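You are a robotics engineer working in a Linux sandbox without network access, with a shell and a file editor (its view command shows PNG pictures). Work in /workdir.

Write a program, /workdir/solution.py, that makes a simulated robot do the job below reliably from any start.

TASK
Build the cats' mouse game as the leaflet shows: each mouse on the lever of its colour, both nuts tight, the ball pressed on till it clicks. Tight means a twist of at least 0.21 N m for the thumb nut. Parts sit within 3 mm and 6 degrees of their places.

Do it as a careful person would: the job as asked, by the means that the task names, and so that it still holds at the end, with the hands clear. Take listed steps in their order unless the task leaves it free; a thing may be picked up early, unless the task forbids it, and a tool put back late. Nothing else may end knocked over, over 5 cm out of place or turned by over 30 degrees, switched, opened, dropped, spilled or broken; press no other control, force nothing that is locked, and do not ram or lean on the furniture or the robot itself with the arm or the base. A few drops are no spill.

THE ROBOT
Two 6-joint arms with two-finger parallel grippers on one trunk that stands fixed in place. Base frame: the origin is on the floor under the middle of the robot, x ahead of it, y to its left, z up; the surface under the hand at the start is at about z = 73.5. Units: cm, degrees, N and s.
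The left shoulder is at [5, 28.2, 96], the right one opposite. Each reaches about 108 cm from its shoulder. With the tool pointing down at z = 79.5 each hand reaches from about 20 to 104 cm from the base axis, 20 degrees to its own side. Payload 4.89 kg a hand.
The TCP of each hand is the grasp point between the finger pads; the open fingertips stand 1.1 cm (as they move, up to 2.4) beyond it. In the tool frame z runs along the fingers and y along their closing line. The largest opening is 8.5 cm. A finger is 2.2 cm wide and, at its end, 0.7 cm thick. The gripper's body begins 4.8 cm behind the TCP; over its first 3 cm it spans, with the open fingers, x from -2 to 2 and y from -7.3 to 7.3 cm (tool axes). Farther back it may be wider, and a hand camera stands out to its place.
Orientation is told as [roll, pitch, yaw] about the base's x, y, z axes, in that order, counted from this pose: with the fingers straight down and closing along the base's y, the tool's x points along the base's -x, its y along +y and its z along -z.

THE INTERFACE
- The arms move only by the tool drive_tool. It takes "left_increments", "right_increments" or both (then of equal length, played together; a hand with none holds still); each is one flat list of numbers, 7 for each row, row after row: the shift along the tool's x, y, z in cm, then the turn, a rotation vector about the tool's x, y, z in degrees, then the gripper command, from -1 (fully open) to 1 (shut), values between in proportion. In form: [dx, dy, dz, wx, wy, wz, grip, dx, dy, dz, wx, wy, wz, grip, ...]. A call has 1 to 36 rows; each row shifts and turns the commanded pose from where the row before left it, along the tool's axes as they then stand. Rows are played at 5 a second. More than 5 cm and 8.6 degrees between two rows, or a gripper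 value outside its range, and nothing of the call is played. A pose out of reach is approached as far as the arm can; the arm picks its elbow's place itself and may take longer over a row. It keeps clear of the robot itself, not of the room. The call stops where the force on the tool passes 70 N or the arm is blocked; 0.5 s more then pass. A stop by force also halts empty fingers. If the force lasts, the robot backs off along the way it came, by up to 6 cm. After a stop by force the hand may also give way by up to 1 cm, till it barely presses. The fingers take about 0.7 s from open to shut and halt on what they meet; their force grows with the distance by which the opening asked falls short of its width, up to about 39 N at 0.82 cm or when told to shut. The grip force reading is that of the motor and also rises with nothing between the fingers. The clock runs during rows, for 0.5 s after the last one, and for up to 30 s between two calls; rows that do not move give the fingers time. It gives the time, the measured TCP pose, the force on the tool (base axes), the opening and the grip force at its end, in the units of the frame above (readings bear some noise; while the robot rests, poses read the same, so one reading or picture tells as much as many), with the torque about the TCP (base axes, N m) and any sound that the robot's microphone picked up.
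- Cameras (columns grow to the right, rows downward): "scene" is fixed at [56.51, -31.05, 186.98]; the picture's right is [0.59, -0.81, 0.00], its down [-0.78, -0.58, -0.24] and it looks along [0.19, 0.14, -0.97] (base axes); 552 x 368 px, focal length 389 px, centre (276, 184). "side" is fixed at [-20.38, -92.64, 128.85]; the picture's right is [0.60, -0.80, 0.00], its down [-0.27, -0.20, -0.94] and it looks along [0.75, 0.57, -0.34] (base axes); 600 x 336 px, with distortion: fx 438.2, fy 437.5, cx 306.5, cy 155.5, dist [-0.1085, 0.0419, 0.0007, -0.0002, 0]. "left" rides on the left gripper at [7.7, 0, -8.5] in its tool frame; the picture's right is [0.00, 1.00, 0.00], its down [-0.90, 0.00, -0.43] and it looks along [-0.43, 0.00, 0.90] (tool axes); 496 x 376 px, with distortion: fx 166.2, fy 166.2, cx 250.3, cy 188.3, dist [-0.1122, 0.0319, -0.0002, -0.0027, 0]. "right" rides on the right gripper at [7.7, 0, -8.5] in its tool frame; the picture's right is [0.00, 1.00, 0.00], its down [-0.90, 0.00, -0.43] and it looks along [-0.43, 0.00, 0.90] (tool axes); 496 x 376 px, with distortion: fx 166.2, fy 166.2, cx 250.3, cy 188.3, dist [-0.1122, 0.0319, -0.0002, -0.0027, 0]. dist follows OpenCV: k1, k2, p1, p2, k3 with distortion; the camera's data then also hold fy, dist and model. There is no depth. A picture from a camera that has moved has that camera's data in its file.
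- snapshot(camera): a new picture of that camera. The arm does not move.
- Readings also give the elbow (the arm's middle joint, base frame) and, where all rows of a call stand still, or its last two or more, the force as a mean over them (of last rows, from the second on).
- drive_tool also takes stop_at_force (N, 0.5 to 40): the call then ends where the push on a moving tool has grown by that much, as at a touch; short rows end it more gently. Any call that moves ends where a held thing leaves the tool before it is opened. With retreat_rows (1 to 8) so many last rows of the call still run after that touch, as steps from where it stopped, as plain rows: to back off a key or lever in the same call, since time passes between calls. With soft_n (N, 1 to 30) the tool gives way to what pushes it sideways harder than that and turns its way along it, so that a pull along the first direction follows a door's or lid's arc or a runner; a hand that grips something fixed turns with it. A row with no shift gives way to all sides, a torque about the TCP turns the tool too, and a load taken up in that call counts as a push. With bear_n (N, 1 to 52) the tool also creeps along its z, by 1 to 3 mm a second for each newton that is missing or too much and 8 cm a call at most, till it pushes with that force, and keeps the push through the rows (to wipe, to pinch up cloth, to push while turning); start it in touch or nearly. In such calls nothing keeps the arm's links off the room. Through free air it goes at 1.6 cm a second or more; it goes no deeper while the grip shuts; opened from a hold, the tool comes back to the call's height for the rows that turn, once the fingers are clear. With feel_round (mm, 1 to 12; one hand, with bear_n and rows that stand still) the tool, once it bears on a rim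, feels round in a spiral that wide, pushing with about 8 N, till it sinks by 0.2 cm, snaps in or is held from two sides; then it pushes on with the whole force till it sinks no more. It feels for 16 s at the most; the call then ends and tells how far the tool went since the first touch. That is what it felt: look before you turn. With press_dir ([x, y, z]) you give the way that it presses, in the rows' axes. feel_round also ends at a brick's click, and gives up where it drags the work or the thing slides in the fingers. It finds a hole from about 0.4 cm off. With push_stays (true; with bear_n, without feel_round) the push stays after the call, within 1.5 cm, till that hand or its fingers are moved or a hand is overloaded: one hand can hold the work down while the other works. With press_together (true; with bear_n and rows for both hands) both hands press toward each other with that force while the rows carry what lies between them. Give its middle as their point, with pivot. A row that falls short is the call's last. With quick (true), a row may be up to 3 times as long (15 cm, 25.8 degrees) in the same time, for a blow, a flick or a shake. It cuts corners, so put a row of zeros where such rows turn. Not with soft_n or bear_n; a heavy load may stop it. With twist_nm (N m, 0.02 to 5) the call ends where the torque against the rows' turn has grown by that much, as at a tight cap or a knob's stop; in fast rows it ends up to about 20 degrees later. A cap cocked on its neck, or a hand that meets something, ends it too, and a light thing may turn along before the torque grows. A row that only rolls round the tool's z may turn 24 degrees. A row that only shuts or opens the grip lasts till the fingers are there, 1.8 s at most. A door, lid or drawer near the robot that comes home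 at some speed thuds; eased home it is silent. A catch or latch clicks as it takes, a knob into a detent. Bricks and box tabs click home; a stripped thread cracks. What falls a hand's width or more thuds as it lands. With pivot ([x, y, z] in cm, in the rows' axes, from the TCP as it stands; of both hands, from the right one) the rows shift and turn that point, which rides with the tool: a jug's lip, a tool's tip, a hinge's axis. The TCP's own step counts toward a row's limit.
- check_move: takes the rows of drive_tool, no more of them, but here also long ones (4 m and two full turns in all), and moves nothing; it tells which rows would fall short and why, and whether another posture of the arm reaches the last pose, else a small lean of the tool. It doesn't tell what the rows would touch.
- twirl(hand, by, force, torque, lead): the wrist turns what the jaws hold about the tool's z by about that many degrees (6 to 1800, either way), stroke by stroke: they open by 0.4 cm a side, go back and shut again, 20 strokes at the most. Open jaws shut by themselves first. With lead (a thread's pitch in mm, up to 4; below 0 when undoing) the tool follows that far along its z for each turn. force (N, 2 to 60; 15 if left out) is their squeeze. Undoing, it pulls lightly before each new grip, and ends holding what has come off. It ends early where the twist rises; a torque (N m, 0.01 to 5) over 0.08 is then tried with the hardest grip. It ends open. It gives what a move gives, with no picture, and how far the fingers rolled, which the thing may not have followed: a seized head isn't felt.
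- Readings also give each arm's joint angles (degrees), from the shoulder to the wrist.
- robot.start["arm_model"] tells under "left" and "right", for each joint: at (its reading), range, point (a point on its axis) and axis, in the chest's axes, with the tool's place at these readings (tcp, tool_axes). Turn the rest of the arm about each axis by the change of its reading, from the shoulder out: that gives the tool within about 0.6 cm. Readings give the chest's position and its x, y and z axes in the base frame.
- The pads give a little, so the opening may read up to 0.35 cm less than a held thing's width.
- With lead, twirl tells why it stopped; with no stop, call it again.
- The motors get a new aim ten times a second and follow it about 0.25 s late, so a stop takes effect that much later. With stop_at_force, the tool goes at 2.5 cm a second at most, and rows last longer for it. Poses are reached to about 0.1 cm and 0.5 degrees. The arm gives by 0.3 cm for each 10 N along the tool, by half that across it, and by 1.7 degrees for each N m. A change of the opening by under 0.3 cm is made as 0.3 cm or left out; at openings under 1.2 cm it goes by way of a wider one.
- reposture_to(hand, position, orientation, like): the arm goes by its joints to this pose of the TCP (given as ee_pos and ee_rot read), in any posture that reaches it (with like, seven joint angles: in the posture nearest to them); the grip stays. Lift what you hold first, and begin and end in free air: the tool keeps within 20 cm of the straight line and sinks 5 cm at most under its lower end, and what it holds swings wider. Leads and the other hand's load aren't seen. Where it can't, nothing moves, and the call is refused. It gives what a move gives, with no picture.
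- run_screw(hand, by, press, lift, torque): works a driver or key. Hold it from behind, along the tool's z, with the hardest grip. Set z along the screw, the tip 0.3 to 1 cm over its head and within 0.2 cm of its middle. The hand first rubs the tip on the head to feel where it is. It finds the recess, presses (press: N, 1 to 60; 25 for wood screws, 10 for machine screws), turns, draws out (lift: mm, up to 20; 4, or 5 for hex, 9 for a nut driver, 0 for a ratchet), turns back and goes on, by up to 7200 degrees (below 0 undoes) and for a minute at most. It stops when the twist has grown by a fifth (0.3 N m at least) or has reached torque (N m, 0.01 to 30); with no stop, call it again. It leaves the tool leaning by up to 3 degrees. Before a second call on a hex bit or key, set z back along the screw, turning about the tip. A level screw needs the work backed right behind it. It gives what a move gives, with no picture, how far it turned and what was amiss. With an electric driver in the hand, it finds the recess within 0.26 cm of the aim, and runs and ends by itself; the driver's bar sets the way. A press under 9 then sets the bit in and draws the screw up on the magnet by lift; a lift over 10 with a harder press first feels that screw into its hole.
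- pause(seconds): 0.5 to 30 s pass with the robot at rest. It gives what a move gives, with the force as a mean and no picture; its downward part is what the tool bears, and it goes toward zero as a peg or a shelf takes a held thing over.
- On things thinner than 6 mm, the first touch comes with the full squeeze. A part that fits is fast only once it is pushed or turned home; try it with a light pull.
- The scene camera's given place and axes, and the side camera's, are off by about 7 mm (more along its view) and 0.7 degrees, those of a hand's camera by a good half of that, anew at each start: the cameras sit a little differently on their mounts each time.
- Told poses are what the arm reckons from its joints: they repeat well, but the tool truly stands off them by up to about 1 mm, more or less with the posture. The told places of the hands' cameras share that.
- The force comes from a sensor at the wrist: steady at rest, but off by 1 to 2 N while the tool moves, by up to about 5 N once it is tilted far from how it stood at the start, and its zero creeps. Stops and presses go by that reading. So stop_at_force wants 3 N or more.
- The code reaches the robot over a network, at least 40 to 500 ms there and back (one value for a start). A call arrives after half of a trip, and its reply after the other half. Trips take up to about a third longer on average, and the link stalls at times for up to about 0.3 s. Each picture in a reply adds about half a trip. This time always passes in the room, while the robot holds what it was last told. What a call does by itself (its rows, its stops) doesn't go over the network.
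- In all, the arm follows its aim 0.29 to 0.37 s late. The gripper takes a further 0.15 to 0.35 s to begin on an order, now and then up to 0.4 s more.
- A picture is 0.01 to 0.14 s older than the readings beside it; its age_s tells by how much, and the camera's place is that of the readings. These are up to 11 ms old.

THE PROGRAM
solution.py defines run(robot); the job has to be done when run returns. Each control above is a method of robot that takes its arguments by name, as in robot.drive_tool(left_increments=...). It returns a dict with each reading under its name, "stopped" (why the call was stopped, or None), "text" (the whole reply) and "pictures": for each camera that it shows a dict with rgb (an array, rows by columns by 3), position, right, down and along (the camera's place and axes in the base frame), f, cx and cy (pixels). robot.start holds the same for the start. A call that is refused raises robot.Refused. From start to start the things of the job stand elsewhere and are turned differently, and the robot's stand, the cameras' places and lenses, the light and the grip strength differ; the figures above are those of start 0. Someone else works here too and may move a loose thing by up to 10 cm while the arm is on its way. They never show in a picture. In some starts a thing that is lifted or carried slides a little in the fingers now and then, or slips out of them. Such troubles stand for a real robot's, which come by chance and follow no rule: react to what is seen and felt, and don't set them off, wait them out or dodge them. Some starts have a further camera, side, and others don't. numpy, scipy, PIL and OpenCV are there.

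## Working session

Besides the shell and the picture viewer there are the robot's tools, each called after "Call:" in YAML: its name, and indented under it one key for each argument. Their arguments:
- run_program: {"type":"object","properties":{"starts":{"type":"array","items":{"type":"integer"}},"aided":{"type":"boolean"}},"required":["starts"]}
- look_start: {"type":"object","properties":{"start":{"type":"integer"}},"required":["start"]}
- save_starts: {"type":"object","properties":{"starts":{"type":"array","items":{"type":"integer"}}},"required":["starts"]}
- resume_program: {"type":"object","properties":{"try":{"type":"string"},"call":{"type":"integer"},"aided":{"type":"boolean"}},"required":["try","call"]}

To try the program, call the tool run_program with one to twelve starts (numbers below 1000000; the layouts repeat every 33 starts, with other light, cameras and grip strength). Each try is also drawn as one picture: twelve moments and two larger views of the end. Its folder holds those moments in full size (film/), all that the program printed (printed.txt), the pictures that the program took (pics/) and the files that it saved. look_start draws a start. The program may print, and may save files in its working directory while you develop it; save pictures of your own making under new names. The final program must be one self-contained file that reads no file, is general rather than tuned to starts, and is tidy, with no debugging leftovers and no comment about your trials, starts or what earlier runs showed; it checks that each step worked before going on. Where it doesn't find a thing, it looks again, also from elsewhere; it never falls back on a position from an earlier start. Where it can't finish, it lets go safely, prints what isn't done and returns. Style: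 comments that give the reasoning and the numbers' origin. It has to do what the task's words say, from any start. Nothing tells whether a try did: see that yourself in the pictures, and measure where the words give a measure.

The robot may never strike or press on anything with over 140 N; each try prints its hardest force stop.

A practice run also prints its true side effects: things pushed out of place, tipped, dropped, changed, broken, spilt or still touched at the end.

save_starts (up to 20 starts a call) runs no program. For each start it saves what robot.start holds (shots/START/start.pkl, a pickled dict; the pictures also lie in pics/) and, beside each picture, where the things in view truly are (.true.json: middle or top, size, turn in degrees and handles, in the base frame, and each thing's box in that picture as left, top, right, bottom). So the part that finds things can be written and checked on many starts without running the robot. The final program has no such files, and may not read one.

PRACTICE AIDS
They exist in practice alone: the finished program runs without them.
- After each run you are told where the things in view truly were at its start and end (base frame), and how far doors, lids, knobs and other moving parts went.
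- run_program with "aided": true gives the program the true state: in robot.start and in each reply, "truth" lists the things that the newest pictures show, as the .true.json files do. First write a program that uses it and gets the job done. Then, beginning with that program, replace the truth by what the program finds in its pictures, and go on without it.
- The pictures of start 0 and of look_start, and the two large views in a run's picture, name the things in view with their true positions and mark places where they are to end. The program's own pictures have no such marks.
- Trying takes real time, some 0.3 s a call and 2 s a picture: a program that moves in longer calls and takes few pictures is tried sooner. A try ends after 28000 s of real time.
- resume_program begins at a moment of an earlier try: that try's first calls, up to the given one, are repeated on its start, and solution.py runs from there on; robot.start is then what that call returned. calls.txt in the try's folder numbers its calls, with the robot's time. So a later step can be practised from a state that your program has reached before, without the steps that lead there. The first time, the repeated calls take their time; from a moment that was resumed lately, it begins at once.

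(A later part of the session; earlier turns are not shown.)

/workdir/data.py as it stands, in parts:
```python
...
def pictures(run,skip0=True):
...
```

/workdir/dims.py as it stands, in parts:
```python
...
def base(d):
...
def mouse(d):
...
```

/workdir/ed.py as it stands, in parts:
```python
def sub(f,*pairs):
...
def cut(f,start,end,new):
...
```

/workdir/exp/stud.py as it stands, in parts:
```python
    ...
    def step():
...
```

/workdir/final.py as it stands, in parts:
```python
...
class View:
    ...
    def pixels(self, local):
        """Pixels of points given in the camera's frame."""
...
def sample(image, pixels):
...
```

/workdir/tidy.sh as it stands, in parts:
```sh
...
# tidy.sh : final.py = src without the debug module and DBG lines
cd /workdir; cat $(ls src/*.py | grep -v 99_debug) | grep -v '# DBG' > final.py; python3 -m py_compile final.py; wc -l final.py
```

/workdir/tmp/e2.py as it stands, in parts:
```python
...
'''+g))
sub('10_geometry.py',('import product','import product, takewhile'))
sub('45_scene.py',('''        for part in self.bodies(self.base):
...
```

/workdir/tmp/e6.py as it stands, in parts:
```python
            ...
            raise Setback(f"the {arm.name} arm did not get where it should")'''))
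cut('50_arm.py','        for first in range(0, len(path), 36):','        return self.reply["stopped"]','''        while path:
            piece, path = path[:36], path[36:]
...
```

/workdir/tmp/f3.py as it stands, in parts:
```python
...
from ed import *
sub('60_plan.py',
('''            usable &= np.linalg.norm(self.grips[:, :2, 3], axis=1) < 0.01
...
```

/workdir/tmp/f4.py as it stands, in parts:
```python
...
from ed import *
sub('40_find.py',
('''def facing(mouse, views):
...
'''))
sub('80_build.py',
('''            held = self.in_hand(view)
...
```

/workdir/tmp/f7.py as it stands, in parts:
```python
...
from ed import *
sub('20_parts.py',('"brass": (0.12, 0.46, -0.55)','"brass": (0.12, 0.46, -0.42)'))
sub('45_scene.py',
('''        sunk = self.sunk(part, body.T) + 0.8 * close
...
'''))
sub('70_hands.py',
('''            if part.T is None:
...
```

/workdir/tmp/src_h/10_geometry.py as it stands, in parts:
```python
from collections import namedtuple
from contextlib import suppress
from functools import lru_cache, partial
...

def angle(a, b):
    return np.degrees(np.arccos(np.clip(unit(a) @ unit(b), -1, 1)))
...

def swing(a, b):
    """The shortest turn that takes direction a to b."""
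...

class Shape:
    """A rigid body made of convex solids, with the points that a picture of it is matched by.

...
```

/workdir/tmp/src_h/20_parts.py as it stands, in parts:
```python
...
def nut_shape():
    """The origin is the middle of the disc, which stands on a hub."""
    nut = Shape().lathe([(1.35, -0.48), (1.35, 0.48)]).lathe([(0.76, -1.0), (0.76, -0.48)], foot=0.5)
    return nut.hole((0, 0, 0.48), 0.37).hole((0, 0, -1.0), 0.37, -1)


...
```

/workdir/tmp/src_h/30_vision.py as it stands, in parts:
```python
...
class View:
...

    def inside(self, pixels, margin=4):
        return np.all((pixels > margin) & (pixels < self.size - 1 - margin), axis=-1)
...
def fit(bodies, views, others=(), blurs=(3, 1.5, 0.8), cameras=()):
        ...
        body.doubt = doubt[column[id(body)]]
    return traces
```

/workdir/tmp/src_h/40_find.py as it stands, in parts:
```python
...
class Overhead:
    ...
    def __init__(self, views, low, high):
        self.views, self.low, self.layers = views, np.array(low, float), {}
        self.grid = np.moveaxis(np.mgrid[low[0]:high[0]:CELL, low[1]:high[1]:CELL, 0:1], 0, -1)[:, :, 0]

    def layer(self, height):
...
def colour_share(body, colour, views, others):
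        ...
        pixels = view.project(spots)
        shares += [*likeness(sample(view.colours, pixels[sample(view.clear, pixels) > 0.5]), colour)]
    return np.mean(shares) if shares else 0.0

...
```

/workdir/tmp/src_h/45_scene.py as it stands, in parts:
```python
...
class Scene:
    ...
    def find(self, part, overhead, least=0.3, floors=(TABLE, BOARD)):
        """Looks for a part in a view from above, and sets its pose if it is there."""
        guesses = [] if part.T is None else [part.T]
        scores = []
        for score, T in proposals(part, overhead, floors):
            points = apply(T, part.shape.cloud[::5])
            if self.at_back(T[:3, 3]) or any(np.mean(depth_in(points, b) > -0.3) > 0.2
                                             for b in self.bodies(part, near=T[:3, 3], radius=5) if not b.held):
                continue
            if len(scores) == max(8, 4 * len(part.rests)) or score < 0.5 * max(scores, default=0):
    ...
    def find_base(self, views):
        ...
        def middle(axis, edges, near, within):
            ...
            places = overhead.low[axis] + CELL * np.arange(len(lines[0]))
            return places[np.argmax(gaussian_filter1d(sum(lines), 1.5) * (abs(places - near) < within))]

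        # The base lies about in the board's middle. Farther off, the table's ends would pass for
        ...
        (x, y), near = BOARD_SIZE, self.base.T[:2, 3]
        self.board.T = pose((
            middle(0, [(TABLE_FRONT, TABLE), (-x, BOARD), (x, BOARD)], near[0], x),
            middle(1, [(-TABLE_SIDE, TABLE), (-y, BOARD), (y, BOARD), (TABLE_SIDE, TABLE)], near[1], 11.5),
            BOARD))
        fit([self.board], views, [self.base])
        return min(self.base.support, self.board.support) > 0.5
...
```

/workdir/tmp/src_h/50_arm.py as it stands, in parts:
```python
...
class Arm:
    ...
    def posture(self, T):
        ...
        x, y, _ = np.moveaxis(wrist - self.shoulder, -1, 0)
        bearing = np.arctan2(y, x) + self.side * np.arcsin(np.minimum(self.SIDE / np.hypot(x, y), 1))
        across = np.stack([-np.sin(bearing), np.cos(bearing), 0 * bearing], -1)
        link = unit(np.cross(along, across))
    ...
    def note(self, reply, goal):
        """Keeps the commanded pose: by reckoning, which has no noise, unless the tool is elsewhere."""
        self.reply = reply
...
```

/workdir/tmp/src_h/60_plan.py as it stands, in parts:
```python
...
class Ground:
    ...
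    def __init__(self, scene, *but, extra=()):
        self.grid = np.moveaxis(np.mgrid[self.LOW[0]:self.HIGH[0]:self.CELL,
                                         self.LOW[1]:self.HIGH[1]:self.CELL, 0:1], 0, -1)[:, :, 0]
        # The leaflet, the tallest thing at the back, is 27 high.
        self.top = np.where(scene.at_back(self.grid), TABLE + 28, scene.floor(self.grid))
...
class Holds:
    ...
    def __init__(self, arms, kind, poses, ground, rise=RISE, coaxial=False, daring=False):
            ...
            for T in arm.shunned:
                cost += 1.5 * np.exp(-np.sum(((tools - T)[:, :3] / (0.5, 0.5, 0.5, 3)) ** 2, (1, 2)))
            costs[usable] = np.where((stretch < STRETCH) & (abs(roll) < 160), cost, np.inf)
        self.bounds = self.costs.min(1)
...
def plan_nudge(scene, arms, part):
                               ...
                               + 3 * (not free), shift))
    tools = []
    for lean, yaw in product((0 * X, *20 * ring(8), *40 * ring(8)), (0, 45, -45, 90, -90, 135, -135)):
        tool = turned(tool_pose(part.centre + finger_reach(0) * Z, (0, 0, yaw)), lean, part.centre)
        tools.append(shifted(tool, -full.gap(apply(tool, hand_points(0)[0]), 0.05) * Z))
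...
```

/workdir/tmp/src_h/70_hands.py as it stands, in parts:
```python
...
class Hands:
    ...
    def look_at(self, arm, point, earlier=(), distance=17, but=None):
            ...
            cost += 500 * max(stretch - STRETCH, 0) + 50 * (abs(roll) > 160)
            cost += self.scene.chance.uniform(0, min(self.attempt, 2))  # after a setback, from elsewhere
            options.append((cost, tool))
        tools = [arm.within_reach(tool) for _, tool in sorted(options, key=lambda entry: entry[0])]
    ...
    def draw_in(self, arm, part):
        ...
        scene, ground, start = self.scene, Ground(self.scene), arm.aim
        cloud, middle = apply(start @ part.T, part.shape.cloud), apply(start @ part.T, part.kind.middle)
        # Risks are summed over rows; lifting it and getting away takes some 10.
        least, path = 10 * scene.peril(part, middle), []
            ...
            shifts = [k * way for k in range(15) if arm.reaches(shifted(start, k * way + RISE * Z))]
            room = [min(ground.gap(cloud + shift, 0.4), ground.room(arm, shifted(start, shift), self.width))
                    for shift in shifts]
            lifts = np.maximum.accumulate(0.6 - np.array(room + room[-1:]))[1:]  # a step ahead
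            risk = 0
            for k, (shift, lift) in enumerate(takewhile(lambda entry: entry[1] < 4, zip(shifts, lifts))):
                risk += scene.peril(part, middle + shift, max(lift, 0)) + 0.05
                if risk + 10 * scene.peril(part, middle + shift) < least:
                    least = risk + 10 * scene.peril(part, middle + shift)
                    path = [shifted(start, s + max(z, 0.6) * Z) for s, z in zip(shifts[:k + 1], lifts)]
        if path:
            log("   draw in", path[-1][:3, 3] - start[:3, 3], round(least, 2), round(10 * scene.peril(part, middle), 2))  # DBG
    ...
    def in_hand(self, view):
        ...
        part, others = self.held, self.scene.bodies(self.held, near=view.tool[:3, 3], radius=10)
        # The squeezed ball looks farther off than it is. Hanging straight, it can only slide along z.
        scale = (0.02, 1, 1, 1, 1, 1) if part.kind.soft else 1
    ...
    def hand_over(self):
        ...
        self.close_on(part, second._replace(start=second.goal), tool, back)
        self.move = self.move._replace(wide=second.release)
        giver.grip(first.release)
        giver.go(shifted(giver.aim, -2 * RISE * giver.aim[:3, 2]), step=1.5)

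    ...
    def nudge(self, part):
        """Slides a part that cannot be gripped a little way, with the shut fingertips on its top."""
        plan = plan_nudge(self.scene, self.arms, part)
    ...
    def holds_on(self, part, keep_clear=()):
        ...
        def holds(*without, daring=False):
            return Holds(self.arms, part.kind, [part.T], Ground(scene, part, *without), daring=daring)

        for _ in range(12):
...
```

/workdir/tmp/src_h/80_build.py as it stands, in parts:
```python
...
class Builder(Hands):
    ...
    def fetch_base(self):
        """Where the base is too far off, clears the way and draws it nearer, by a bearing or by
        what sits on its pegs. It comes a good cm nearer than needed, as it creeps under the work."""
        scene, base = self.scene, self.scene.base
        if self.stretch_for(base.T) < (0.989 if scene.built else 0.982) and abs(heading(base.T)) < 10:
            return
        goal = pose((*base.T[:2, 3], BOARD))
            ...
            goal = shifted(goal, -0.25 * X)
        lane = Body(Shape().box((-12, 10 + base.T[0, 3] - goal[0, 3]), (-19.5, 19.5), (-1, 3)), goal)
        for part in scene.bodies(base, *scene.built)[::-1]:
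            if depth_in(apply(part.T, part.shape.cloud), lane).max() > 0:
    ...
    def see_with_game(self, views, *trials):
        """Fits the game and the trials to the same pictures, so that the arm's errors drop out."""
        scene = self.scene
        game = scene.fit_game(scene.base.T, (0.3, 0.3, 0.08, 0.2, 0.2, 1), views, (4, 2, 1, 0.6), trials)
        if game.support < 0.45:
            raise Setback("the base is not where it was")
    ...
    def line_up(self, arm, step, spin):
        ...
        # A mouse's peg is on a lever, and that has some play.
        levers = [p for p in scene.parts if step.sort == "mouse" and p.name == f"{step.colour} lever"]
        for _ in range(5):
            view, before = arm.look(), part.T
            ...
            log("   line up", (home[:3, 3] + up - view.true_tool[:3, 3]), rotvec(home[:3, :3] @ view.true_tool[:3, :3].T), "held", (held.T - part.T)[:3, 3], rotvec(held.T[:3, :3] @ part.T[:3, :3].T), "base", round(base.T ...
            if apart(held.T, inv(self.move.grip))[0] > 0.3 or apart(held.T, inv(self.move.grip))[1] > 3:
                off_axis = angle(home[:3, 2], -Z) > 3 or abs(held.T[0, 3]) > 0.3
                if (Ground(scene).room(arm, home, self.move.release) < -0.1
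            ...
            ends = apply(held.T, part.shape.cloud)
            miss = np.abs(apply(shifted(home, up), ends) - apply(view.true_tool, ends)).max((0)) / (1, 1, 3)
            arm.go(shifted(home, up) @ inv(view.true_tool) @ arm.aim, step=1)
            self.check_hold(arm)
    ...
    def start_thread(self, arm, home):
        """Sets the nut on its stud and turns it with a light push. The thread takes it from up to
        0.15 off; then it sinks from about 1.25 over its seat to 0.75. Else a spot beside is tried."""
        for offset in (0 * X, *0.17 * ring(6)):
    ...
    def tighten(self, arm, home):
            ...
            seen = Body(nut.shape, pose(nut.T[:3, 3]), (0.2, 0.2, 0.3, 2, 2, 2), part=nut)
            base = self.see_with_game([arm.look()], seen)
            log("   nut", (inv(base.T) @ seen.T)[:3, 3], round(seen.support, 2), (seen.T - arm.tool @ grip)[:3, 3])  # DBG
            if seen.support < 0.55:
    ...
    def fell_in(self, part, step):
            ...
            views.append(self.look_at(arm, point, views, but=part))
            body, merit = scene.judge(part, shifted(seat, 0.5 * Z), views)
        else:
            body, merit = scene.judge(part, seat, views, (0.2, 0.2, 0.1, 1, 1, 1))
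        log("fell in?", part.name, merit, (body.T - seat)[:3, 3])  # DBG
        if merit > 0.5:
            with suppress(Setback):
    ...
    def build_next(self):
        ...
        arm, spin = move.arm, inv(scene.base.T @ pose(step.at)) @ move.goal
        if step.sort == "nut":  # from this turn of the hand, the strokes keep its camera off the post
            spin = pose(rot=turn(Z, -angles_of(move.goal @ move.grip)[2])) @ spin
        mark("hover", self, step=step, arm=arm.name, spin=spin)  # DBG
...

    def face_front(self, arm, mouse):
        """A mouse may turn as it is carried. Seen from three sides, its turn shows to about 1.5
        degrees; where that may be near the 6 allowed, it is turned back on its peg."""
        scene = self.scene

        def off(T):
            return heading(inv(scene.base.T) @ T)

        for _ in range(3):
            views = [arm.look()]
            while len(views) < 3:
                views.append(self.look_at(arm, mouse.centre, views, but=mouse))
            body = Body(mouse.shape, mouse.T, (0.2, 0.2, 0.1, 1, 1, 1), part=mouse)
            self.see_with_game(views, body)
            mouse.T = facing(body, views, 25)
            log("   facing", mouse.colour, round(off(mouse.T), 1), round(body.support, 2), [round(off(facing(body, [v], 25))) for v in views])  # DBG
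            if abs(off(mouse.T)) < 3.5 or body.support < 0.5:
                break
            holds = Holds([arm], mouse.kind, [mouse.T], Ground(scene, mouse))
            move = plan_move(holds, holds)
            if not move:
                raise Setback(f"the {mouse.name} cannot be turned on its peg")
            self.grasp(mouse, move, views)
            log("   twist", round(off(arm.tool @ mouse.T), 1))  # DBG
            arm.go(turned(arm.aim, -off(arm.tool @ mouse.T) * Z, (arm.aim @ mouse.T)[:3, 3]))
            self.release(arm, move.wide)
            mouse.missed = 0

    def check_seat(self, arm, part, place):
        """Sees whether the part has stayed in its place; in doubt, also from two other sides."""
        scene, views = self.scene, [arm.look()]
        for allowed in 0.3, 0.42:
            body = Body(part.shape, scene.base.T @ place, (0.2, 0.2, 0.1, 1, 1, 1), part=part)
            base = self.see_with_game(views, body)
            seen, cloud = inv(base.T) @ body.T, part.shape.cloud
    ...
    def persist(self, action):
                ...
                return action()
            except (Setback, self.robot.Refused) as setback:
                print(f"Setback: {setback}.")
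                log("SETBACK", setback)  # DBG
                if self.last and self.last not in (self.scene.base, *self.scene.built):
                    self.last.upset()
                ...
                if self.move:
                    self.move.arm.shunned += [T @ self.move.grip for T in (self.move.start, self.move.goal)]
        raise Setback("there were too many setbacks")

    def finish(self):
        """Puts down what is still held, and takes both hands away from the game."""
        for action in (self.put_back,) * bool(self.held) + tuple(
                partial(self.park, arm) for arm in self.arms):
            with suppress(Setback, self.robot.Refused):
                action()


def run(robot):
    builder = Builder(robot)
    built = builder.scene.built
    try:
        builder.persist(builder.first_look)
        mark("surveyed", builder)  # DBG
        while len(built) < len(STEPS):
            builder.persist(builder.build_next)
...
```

```bash
cd /workdir && cat > tmp/e1.py <<'EOF'
import sys; sys.path.insert(0,'/workdir')
from ed import sub, cut
sub('10_geometry.py', ('from collections import namedtuple\n', '''"""Builds the cats' mouse game in the order of its leaflet.

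The hand cameras survey the table, and models of the base and the parts are fitted to the edges in
their pictures. Then, part by part: a close look, a grip that suits both ends of the move, lining up
on part and base seen in one picture, lowering by touch, and a look that it sits. After a setback
the hand is emptied, things are sought anew and the step is tried again.
"""

from collections import namedtuple
'''))
sub('20_parts.py', ('''    nut = Shape().lathe([(1.35, -0.48), (1.35, 0.48)]).lathe([(0.76, -1.0), (0.76, -0.48)], foot=0.5)
''','''    nut = Shape().lathe([(1.35, -0.48), (1.35, 0.48)])
    nut.lathe([(0.76, -1.0), (0.76, -0.48)], foot=0.5)
'''))
sub('40_find.py', ('''        self.grid = np.moveaxis(np.mgrid[low[0]:high[0]:CELL, low[1]:high[1]:CELL, 0:1], 0, -1)[:, :, 0]
''','''        self.grid = floor_grid(low, high, CELL)
'''), ('''        shares += [*likeness(sample(view.colours, pixels[sample(view.clear, pixels) > 0.5]), colour)]
''','''        pixels = pixels[sample(view.clear, pixels) > 0.5]
        shares += [*likeness(sample(view.colours, pixels), colour)]
'''))
sub('10_geometry.py', ('''class Shape:
''','''def floor_grid(low, high, cell):
    """Points at height 0 from one corner to the other, by rows of equal x."""
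    return np.moveaxis(np.mgrid[low[0]:high[0]:cell, low[1]:high[1]:cell, 0:1], 0, -1)[:, :, 0]


class Shape:
'''))
sub('60_plan.py', ('''        self.grid = np.moveaxis(np.mgrid[self.LOW[0]:self.HIGH[0]:self.CELL,
                                         self.LOW[1]:self.HIGH[1]:self.CELL, 0:1], 0, -1)[:, :, 0]
''','''        self.grid = floor_grid(self.LOW, self.HIGH, self.CELL)
'''), ('''                cost += 1.5 * np.exp(-np.sum(((tools - T)[:, :3] / (0.5, 0.5, 0.5, 3)) ** 2, (1, 2)))
''','''                unlike = np.sum(((tools - T)[:, :3] / (0.5, 0.5, 0.5, 3)) ** 2, (1, 2))
                cost += 1.5 * np.exp(-unlike)
'''), ('''    tools = []
    for lean, yaw in product((0 * X, *20 * ring(8), *40 * ring(8)), (0, 45, -45, 90, -90, 135, -135)):
''','''    tools, leans = [], (0 * X, *20 * ring(8), *40 * ring(8))
    for lean, yaw in product(leans, (0, 45, -45, 90, -90, 135, -135)):
'''))
sub('45_scene.py', ('''        guesses = [] if part.T is None else [part.T]
        scores = []
''','''        guesses, scores = [] if part.T is None else [part.T], []
'''), ('''            if self.at_back(T[:3, 3]) or any(np.mean(depth_in(points, b) > -0.3) > 0.2
                                             for b in self.bodies(part, near=T[:3, 3], radius=5) if not b.held):
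''','''            taken = any(np.mean(depth_in(points, b) > -0.3) > 0.2
                        for b in self.bodies(part, near=T[:3, 3], radius=5) if not b.held)
            if taken or self.at_back(T[:3, 3]):
'''), ('''            return places[np.argmax(gaussian_filter1d(sum(lines), 1.5) * (abs(places - near) < within))]
''','''            match = gaussian_filter1d(sum(lines), 1.5)
            return places[np.argmax(match * (abs(places - near) < within))]
'''), ('''        self.board.T = pose((
            middle(0, [(TABLE_FRONT, TABLE), (-x, BOARD), (x, BOARD)], near[0], x),
            middle(1, [(-TABLE_SIDE, TABLE), (-y, BOARD), (y, BOARD), (TABLE_SIDE, TABLE)], near[1], 11.5),
            BOARD))
''','''        sides = [(TABLE_FRONT, TABLE), (-x, BOARD), (x, BOARD)]
        ends = [(-TABLE_SIDE, TABLE), (-y, BOARD), (y, BOARD), (TABLE_SIDE, TABLE)]
        self.board.T = pose((middle(0, sides, near[0], x), middle(1, ends, near[1], 11.5), BOARD))
'''))
sub('50_arm.py', ('''        bearing = np.arctan2(y, x) + self.side * np.arcsin(np.minimum(self.SIDE / np.hypot(x, y), 1))
''','''        outward = np.arcsin(np.minimum(self.SIDE / np.hypot(x, y), 1))
        bearing = np.arctan2(y, x) + self.side * outward
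'''), ('''"""Keeps the commanded pose: by reckoning, which has no noise, unless the tool is elsewhere."""''',
 '''"""Keeps the commanded pose by reckoning, free of noise, unless the tool is elsewhere."""'''))
sub('70_hands.py', ('''            cost += self.scene.chance.uniform(0, min(self.attempt, 2))  # after a setback, from elsewhere
''','''            # After a setback it is seen from elsewhere.
            cost += self.scene.chance.uniform(0, min(self.attempt, 2))
'''), ('''        cloud, middle = apply(start @ part.T, part.shape.cloud), apply(start @ part.T, part.kind.middle)
''','''        cloud = apply(start @ part.T, part.shape.cloud)
        middle = apply(start @ part.T, part.kind.middle)
'''), ('''            room = [min(ground.gap(cloud + shift, 0.4), ground.room(arm, shifted(start, shift), self.width))
                    for shift in shifts]
''','''            room = [min(ground.gap(cloud + shift, 0.4),
                        ground.room(arm, shifted(start, shift), self.width)) for shift in shifts]
'''), ('''            risk = 0
            for k, (shift, lift) in enumerate(takewhile(lambda entry: entry[1] < 4, zip(shifts, lifts))):
                risk += scene.peril(part, middle + shift, max(lift, 0)) + 0.05
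                if risk + 10 * scene.peril(part, middle + shift) < least:
                    least = risk + 10 * scene.peril(part, middle + shift)
                    path = [shifted(start, s + max(z, 0.6) * Z) for s, z in zip(shifts[:k + 1], lifts)]
''','''            risk, so_far = 0, []
            for shift, lift in takewhile(lambda entry: entry[1] < 4, zip(shifts, lifts)):
                risk += scene.peril(part, middle + shift, max(lift, 0)) + 0.05
                so_far.append(shifted(start, shift + max(lift, 0.6) * Z))
                if risk + 10 * scene.peril(part, middle + shift) < least:
                    least, path = risk + 10 * scene.peril(part, middle + shift), list(so_far)
'''), ('''# The squeezed ball looks farther off than it is. Hanging straight, it can only slide along z.''',
 '''# The squeezed ball looks farther off than it is. Hanging straight, it slides only along z.'''),
 ('''"""Slides a part that cannot be gripped a little way, with the shut fingertips on its top."""''',
  '''"""Slides a part that cannot be gripped a little way, with the shut fingertips on it."""'''),
 ('''            return Holds(self.arms, part.kind, [part.T], Ground(scene, part, *without), daring=daring)
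''','''            ground = Ground(scene, part, *without)
            return Holds(self.arms, part.kind, [part.T], ground, daring=daring)
'''))
sub('80_build.py', ('''what sits on its pegs. It comes a good cm nearer than needed, as it creeps under the work."""''',
 '''what sits on its pegs. It comes a cm nearer than needed, as it creeps under the work."""'''),
('''        if self.stretch_for(base.T) < (0.989 if scene.built else 0.982) and abs(heading(base.T)) < 10:
''','''        near = self.stretch_for(base.T) < (0.989 if scene.built else 0.982)
        if near and abs(heading(base.T)) < 10:
'''), ('''        lane = Body(Shape().box((-12, 10 + base.T[0, 3] - goal[0, 3]), (-19.5, 19.5), (-1, 3)), goal)
''','''        length = base.T[0, 3] - goal[0, 3]
        lane = Body(Shape().box((-12, 10 + length), (-19.5, 19.5), (-1, 3)), goal)
'''), ('''        scene = self.scene
        game = scene.fit_game(scene.base.T, (0.3, 0.3, 0.08, 0.2, 0.2, 1), views, (4, 2, 1, 0.6), trials)
''','''        scene, slack = self.scene, (0.3, 0.3, 0.08, 0.2, 0.2, 1)
        game = scene.fit_game(scene.base.T, slack, views, (4, 2, 1, 0.6), trials)
'''), ('''        levers = [p for p in scene.parts if step.sort == "mouse" and p.name == f"{step.colour} lever"]
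''','''        levers = [p for p in scene.parts if p.name == f"{step.colour} lever"] * (step.sort == "mouse")
'''.replace('''[p for p in scene.parts if p.name == f"{step.colour} lever"] * (step.sort == "mouse")''','''[p for p in scene.parts
                  if step.sort == "mouse" and p.name == f"{step.colour} lever"]''')),
('''            if apart(held.T, inv(self.move.grip))[0] > 0.3 or apart(held.T, inv(self.move.grip))[1] > 3:
''','''            slid, swung = apart(held.T, inv(self.move.grip))
            if slid > 0.3 or swung > 3:
'''), ('''            miss = np.abs(apply(shifted(home, up), ends) - apply(view.true_tool, ends)).max((0)) / (1, 1, 3)
''','''            miss = abs(apply(shifted(home, up), ends) - apply(view.true_tool, ends)) / (1, 1, 3)
'''), ('''0.15 off; then it sinks from about 1.25 over its seat to 0.75. Else a spot beside is tried."""''',
 '''0.15 off; then it sinks from 1.25 over its seat to 0.75. Else a spot beside is tried."""'''),
('''        if step.sort == "nut":  # from this turn of the hand, the strokes keep its camera off the post
''','''        if step.sort == "nut":  # from this turn of the hand, its strokes keep clear of the post
'''), ('''                    self.move.arm.shunned += [T @ self.move.grip for T in (self.move.start, self.move.goal)]
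''','''                    move = self.move
                    move.arm.shunned += [move.start @ move.grip, move.goal @ move.grip]
'''))
cut('80_build.py','    def face_front','    def check_seat','''    def face_front(self, arm, mouse):
        """A mouse may turn as it is carried. Seen from three sides, its turn shows to about 1.5
        degrees; where that may be near the 6 allowed, it is turned back on its peg."""
        scene, left_over = self.scene, 0

        def off(T):
            return heading(inv(scene.base.T) @ T)

        for twists in range(4):
            views = [arm.look()]
            while len(views) < 3:
                views.append(self.look_at(arm, mouse.centre, views, but=mouse))
            body = Body(mouse.shape, mouse.T, (0.2, 0.2, 0.1, 1, 1, 1), part=mouse)
            self.see_with_game(views, body)
            mouse.T = facing(body, views, 25)
            log("   facing", mouse.colour, round(off(mouse.T), 1), round(body.support, 2), [round(off(facing(body, [v], 25))) for v in views])  # DBG
            if abs(off(mouse.T)) < 3.5 or body.support < 0.5 or twists == 3:
                break
            # The pads may turn it a little as they shut: the next twist allows for that.
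            left_over += off(mouse.T) * bool(twists)
            holds = Holds([arm], mouse.kind, [mouse.T], Ground(scene, mouse))
            move = plan_move(holds, holds)
            if not move:
                raise Setback(f"the {mouse.name} cannot be turned on its peg")
            self.grasp(mouse, move, views)
            twist = off(arm.tool @ mouse.T) + left_over
            log("   twist", round(twist, 1))  # DBG
            arm.go(turned(arm.aim, -twist * Z, (arm.aim @ mouse.T)[:3, 3]))
            self.release(arm, move.wide)
            mouse.missed = 0
        if abs(off(mouse.T)) > 6 and body.support > 0.5:
            raise Setback(f"the {mouse.name} does not face its paw")

''')
EOF
python3 tmp/e1.py && ./tidy.sh && awk 'length>100' final.py; cat > tmp/unused.py <<'EOF'
import ast,re,collections
s=open('/workdir/final.py').read(); t=ast.parse(s)
loads=collections.Counter()
for n in ast.walk(t):
    if isinstance(n,ast.Name) and isinstance(n.ctx,ast.Load): loads[n.id]+=1
    if isinstance(n,ast.Attribute) and isinstance(n.ctx,ast.Load): loads[n.attr]+=1
for n in ast.walk(t):
    if isinstance(n,(ast.FunctionDef,ast.ClassDef)) and not loads[n.name]: print('def',n.name)
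    if isinstance(n,ast.Attribute) and isinstance(n.ctx,ast.Store) and not loads[n.attr]: print('attr',n.attr,n.lineno)
    if isinstance(n,(ast.Import,ast.ImportFrom)):
        for a in n.names:
            if not loads[a.asname or a.name]: print('import',a.name)
    if isinstance(n,ast.FunctionDef):
        used={m.id for m in ast.walk(n) if isinstance(m,ast.Name) and isinstance(m.ctx,ast.Load)}
        for m in ast.walk(n):
            if isinstance(m,ast.Name) and isinstance(m.ctx,ast.Store) and m.id not in used and m.id!='_': print('local',n.name,m.id,m.lineno)
        for a in n.args.args:
            if a.arg not in used and a.arg!='self': print('arg',n.name,a.arg)
for n in t.body:
    if isinstance(n,ast.Assign):
        for m in ast.walk(n):
            if isinstance(m,ast.Name) and isinstance(m.ctx,ast.Store) and not loads[m.id]: print('glob',m.id)
import builtins
defined={m.id for m in ast.walk(t) if isinstance(m,ast.Name) and isinstance(m.ctx,ast.Store)}|{n.name for n in ast.walk(t) if isinstance(n,(ast.FunctionDef,ast.ClassDef,ast.ExceptHandler))}|{a.arg for a in ast.walk(t) if isinstance(a,ast.arg)}|{a.asname or a.name for n in ast.walk(t) if isinstance(n,(ast.Import,ast.ImportFrom)) for a in n.names}|set(dir(builtins))
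print('undefined',{m.id for m in ast.walk(t) if isinstance(m,ast.Name)}-defined)
EOF
python3 tmp/unused.py; grep -n "doubt\|between(\|wrap(" src/*.py lg.py ortho.py | head -20
```

```text
2403 final.py
def between
def wrap
def run
def rays
local tighten base 2145
local fell_in body 2239
local fell_in body 2241
undefined set()
src/10_geometry.py:71:def between(A, B, share):
src/10_geometry.py:84:def wrap(degrees, period=360):
src/30_vision.py:128:        self.support, self.seen, self.doubt = 0.0, 0, self.slack
src/30_vision.py:213:    Leaves in each body the share of its outline that met an edge and the doubt that remains.
src/30_vision.py:253:    doubt = np.sqrt(np.diag(np.linalg.inv(normal)))
src/30_vision.py:258:        body.doubt = doubt[column[id(body)]]
src/45_scene.py:273:        for least in 0.65, 0.3:  # a doubtful find must not take the place of a sure one
src/45_scene.py:280:        parts `first` get the first choice, against all whose places are open to any doubt."""
src/80_build.py:372:        """Sees whether the part has stayed in its place; in doubt, also from two other sides."""
```

```bash
cd /workdir && cat > tmp/e2.py <<'EOF'
import sys; sys.path.insert(0,'/workdir')
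from ed import sub, cut
s=open('/workdir/src/10_geometry.py').read(); v=open('/workdir/src/30_vision.py').read()
between=s[s.index('def between'):s.index('def angle(')]; wrap=s[s.index('def wrap'):s.index('def swing')]
rays=v[v.index('    def rays'):v.index('    def inside')]
sub('10_geometry.py',(between,''),(wrap,''))
sub('30_vision.py',(rays,''),('self.support, self.seen, self.doubt = 0.0, 0, self.slack','self.support, self.seen = 0.0, 0'),
 ('Leaves in each body the share of its outline that met an edge and the doubt that remains.','Leaves in each body how much of its outline was seen, and the share of that which met an edge.'),
 ('    doubt = np.sqrt(np.diag(np.linalg.inv(normal)))\n',''),('        body.doubt = doubt[column[id(body)]]\n',''),('    return traces\n','    return traces  # DBG\n'))
import textwrap
open('/workdir/src/99_debug.py','a').write(between+wrap+textwrap.dedent(rays)+'View.rays = rays\n')
sub('80_build.py',('''            base = self.see_with_game([arm.look()], seen)
            log("   nut", (inv(base.T) @ seen.T)''','''            self.see_with_game([arm.look()], seen)
            log("   nut", (inv(self.scene.base.T) @ seen.T)'''),
('''            body, merit = scene.judge(part, shifted(seat, 0.5 * Z), views)
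''','''            merit = scene.judge(part, shifted(seat, 0.5 * Z), views)[1]
'''),('''            body, merit = scene.judge(part, seat, views, (0.2, 0.2, 0.1, 1, 1, 1))
        log("fell in?", part.name, merit, (body.T - seat)[:3, 3])  # DBG
''','''            merit = scene.judge(part, seat, views, (0.2, 0.2, 0.1, 1, 1, 1))[1]
        log("fell in?", part.name, merit)  # DBG
'''),('''            except (Setback, self.robot.Refused) as setback:
                print(f"Setback: {setback}.")
                log("SETBACK", setback)  # DBG
''','''            except Exception as setback:  # also a refused call, or a reckoning that has failed
                print(f"Setback: {setback}.")
                log("SETBACK", setback, "" if isinstance(setback, Setback) else "!!!! " + traceback.format_exc())  # DBG
'''))
cut('80_build.py','    def finish(self):','def run(robot)','''    def finish(self):
        """Puts down what is still held, and takes both hands away from the game."""
        if self.held:
            with suppress(Setback, self.robot.Refused):
                self.put_back()
        if self.held:  # the way back is barred, so it is set down where it is
            arm = self.move.arm
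            arm.go(shifted(arm.aim, (TABLE - arm.aim[2, 3]) * Z), step=0.5, stop_at_force=TOUCH)
            self.release(arm, self.move.wide)
        for arm in self.arms:
            with suppress(Setback, self.robot.Refused):
                self.park(arm)


''')
EOF
python3 tmp/e2.py && ./tidy.sh && awk 'length>100' final.py; python3 tmp/unused.py; ./build.sh && cp core.py solution.py && python3 -c "import core" && tail -45 final.py
```

```text
2390 final.py
def run
undefined set()
            arm.shunned = []
        for self.attempt in range(12):
            try:
                if self.held:
                    self.put_back()
                self.move = None
                if self.attempt and self.scene.base.T is not None:
                    self.look_at_base()
                return action()
            except Exception as setback:  # also a refused call, or a reckoning that has failed
                print(f"Setback: {setback}.")
                if self.last and self.last not in (self.scene.base, *self.scene.built):
                    self.last.upset()
                self.last = None
                if self.move:
                    move = self.move
                    move.arm.shunned += [move.start @ move.grip, move.goal @ move.grip]
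        raise Setback("there were too many setbacks")

    def finish(self):
        """Puts down what is still held, and takes both hands away from the game."""
        if self.held:
            with suppress(Setback, self.robot.Refused):
                self.put_back()
        if self.held:  # the way back is barred, so it is set down where it is
            arm = self.move.arm
            arm.go(shifted(arm.aim, (TABLE - arm.aim[2, 3]) * Z), step=0.5, stop_at_force=TOUCH)
            self.release(arm, self.move.wide)
        for arm in self.arms:
            with suppress(Setback, self.robot.Refused):
                self.park(arm)


def run(robot):
    builder = Builder(robot)
    built = builder.scene.built
    try:
        builder.persist(builder.first_look)
        while len(built) < len(STEPS):
            builder.persist(builder.build_next)
        print("The game is built.")
    except Setback as setback:
        print(f"Stopped, as {setback}. Not built in:",
              ", ".join(f"{step.colour} {step.sort}" for step in STEPS[len(built):]))
    builder.finish()
```

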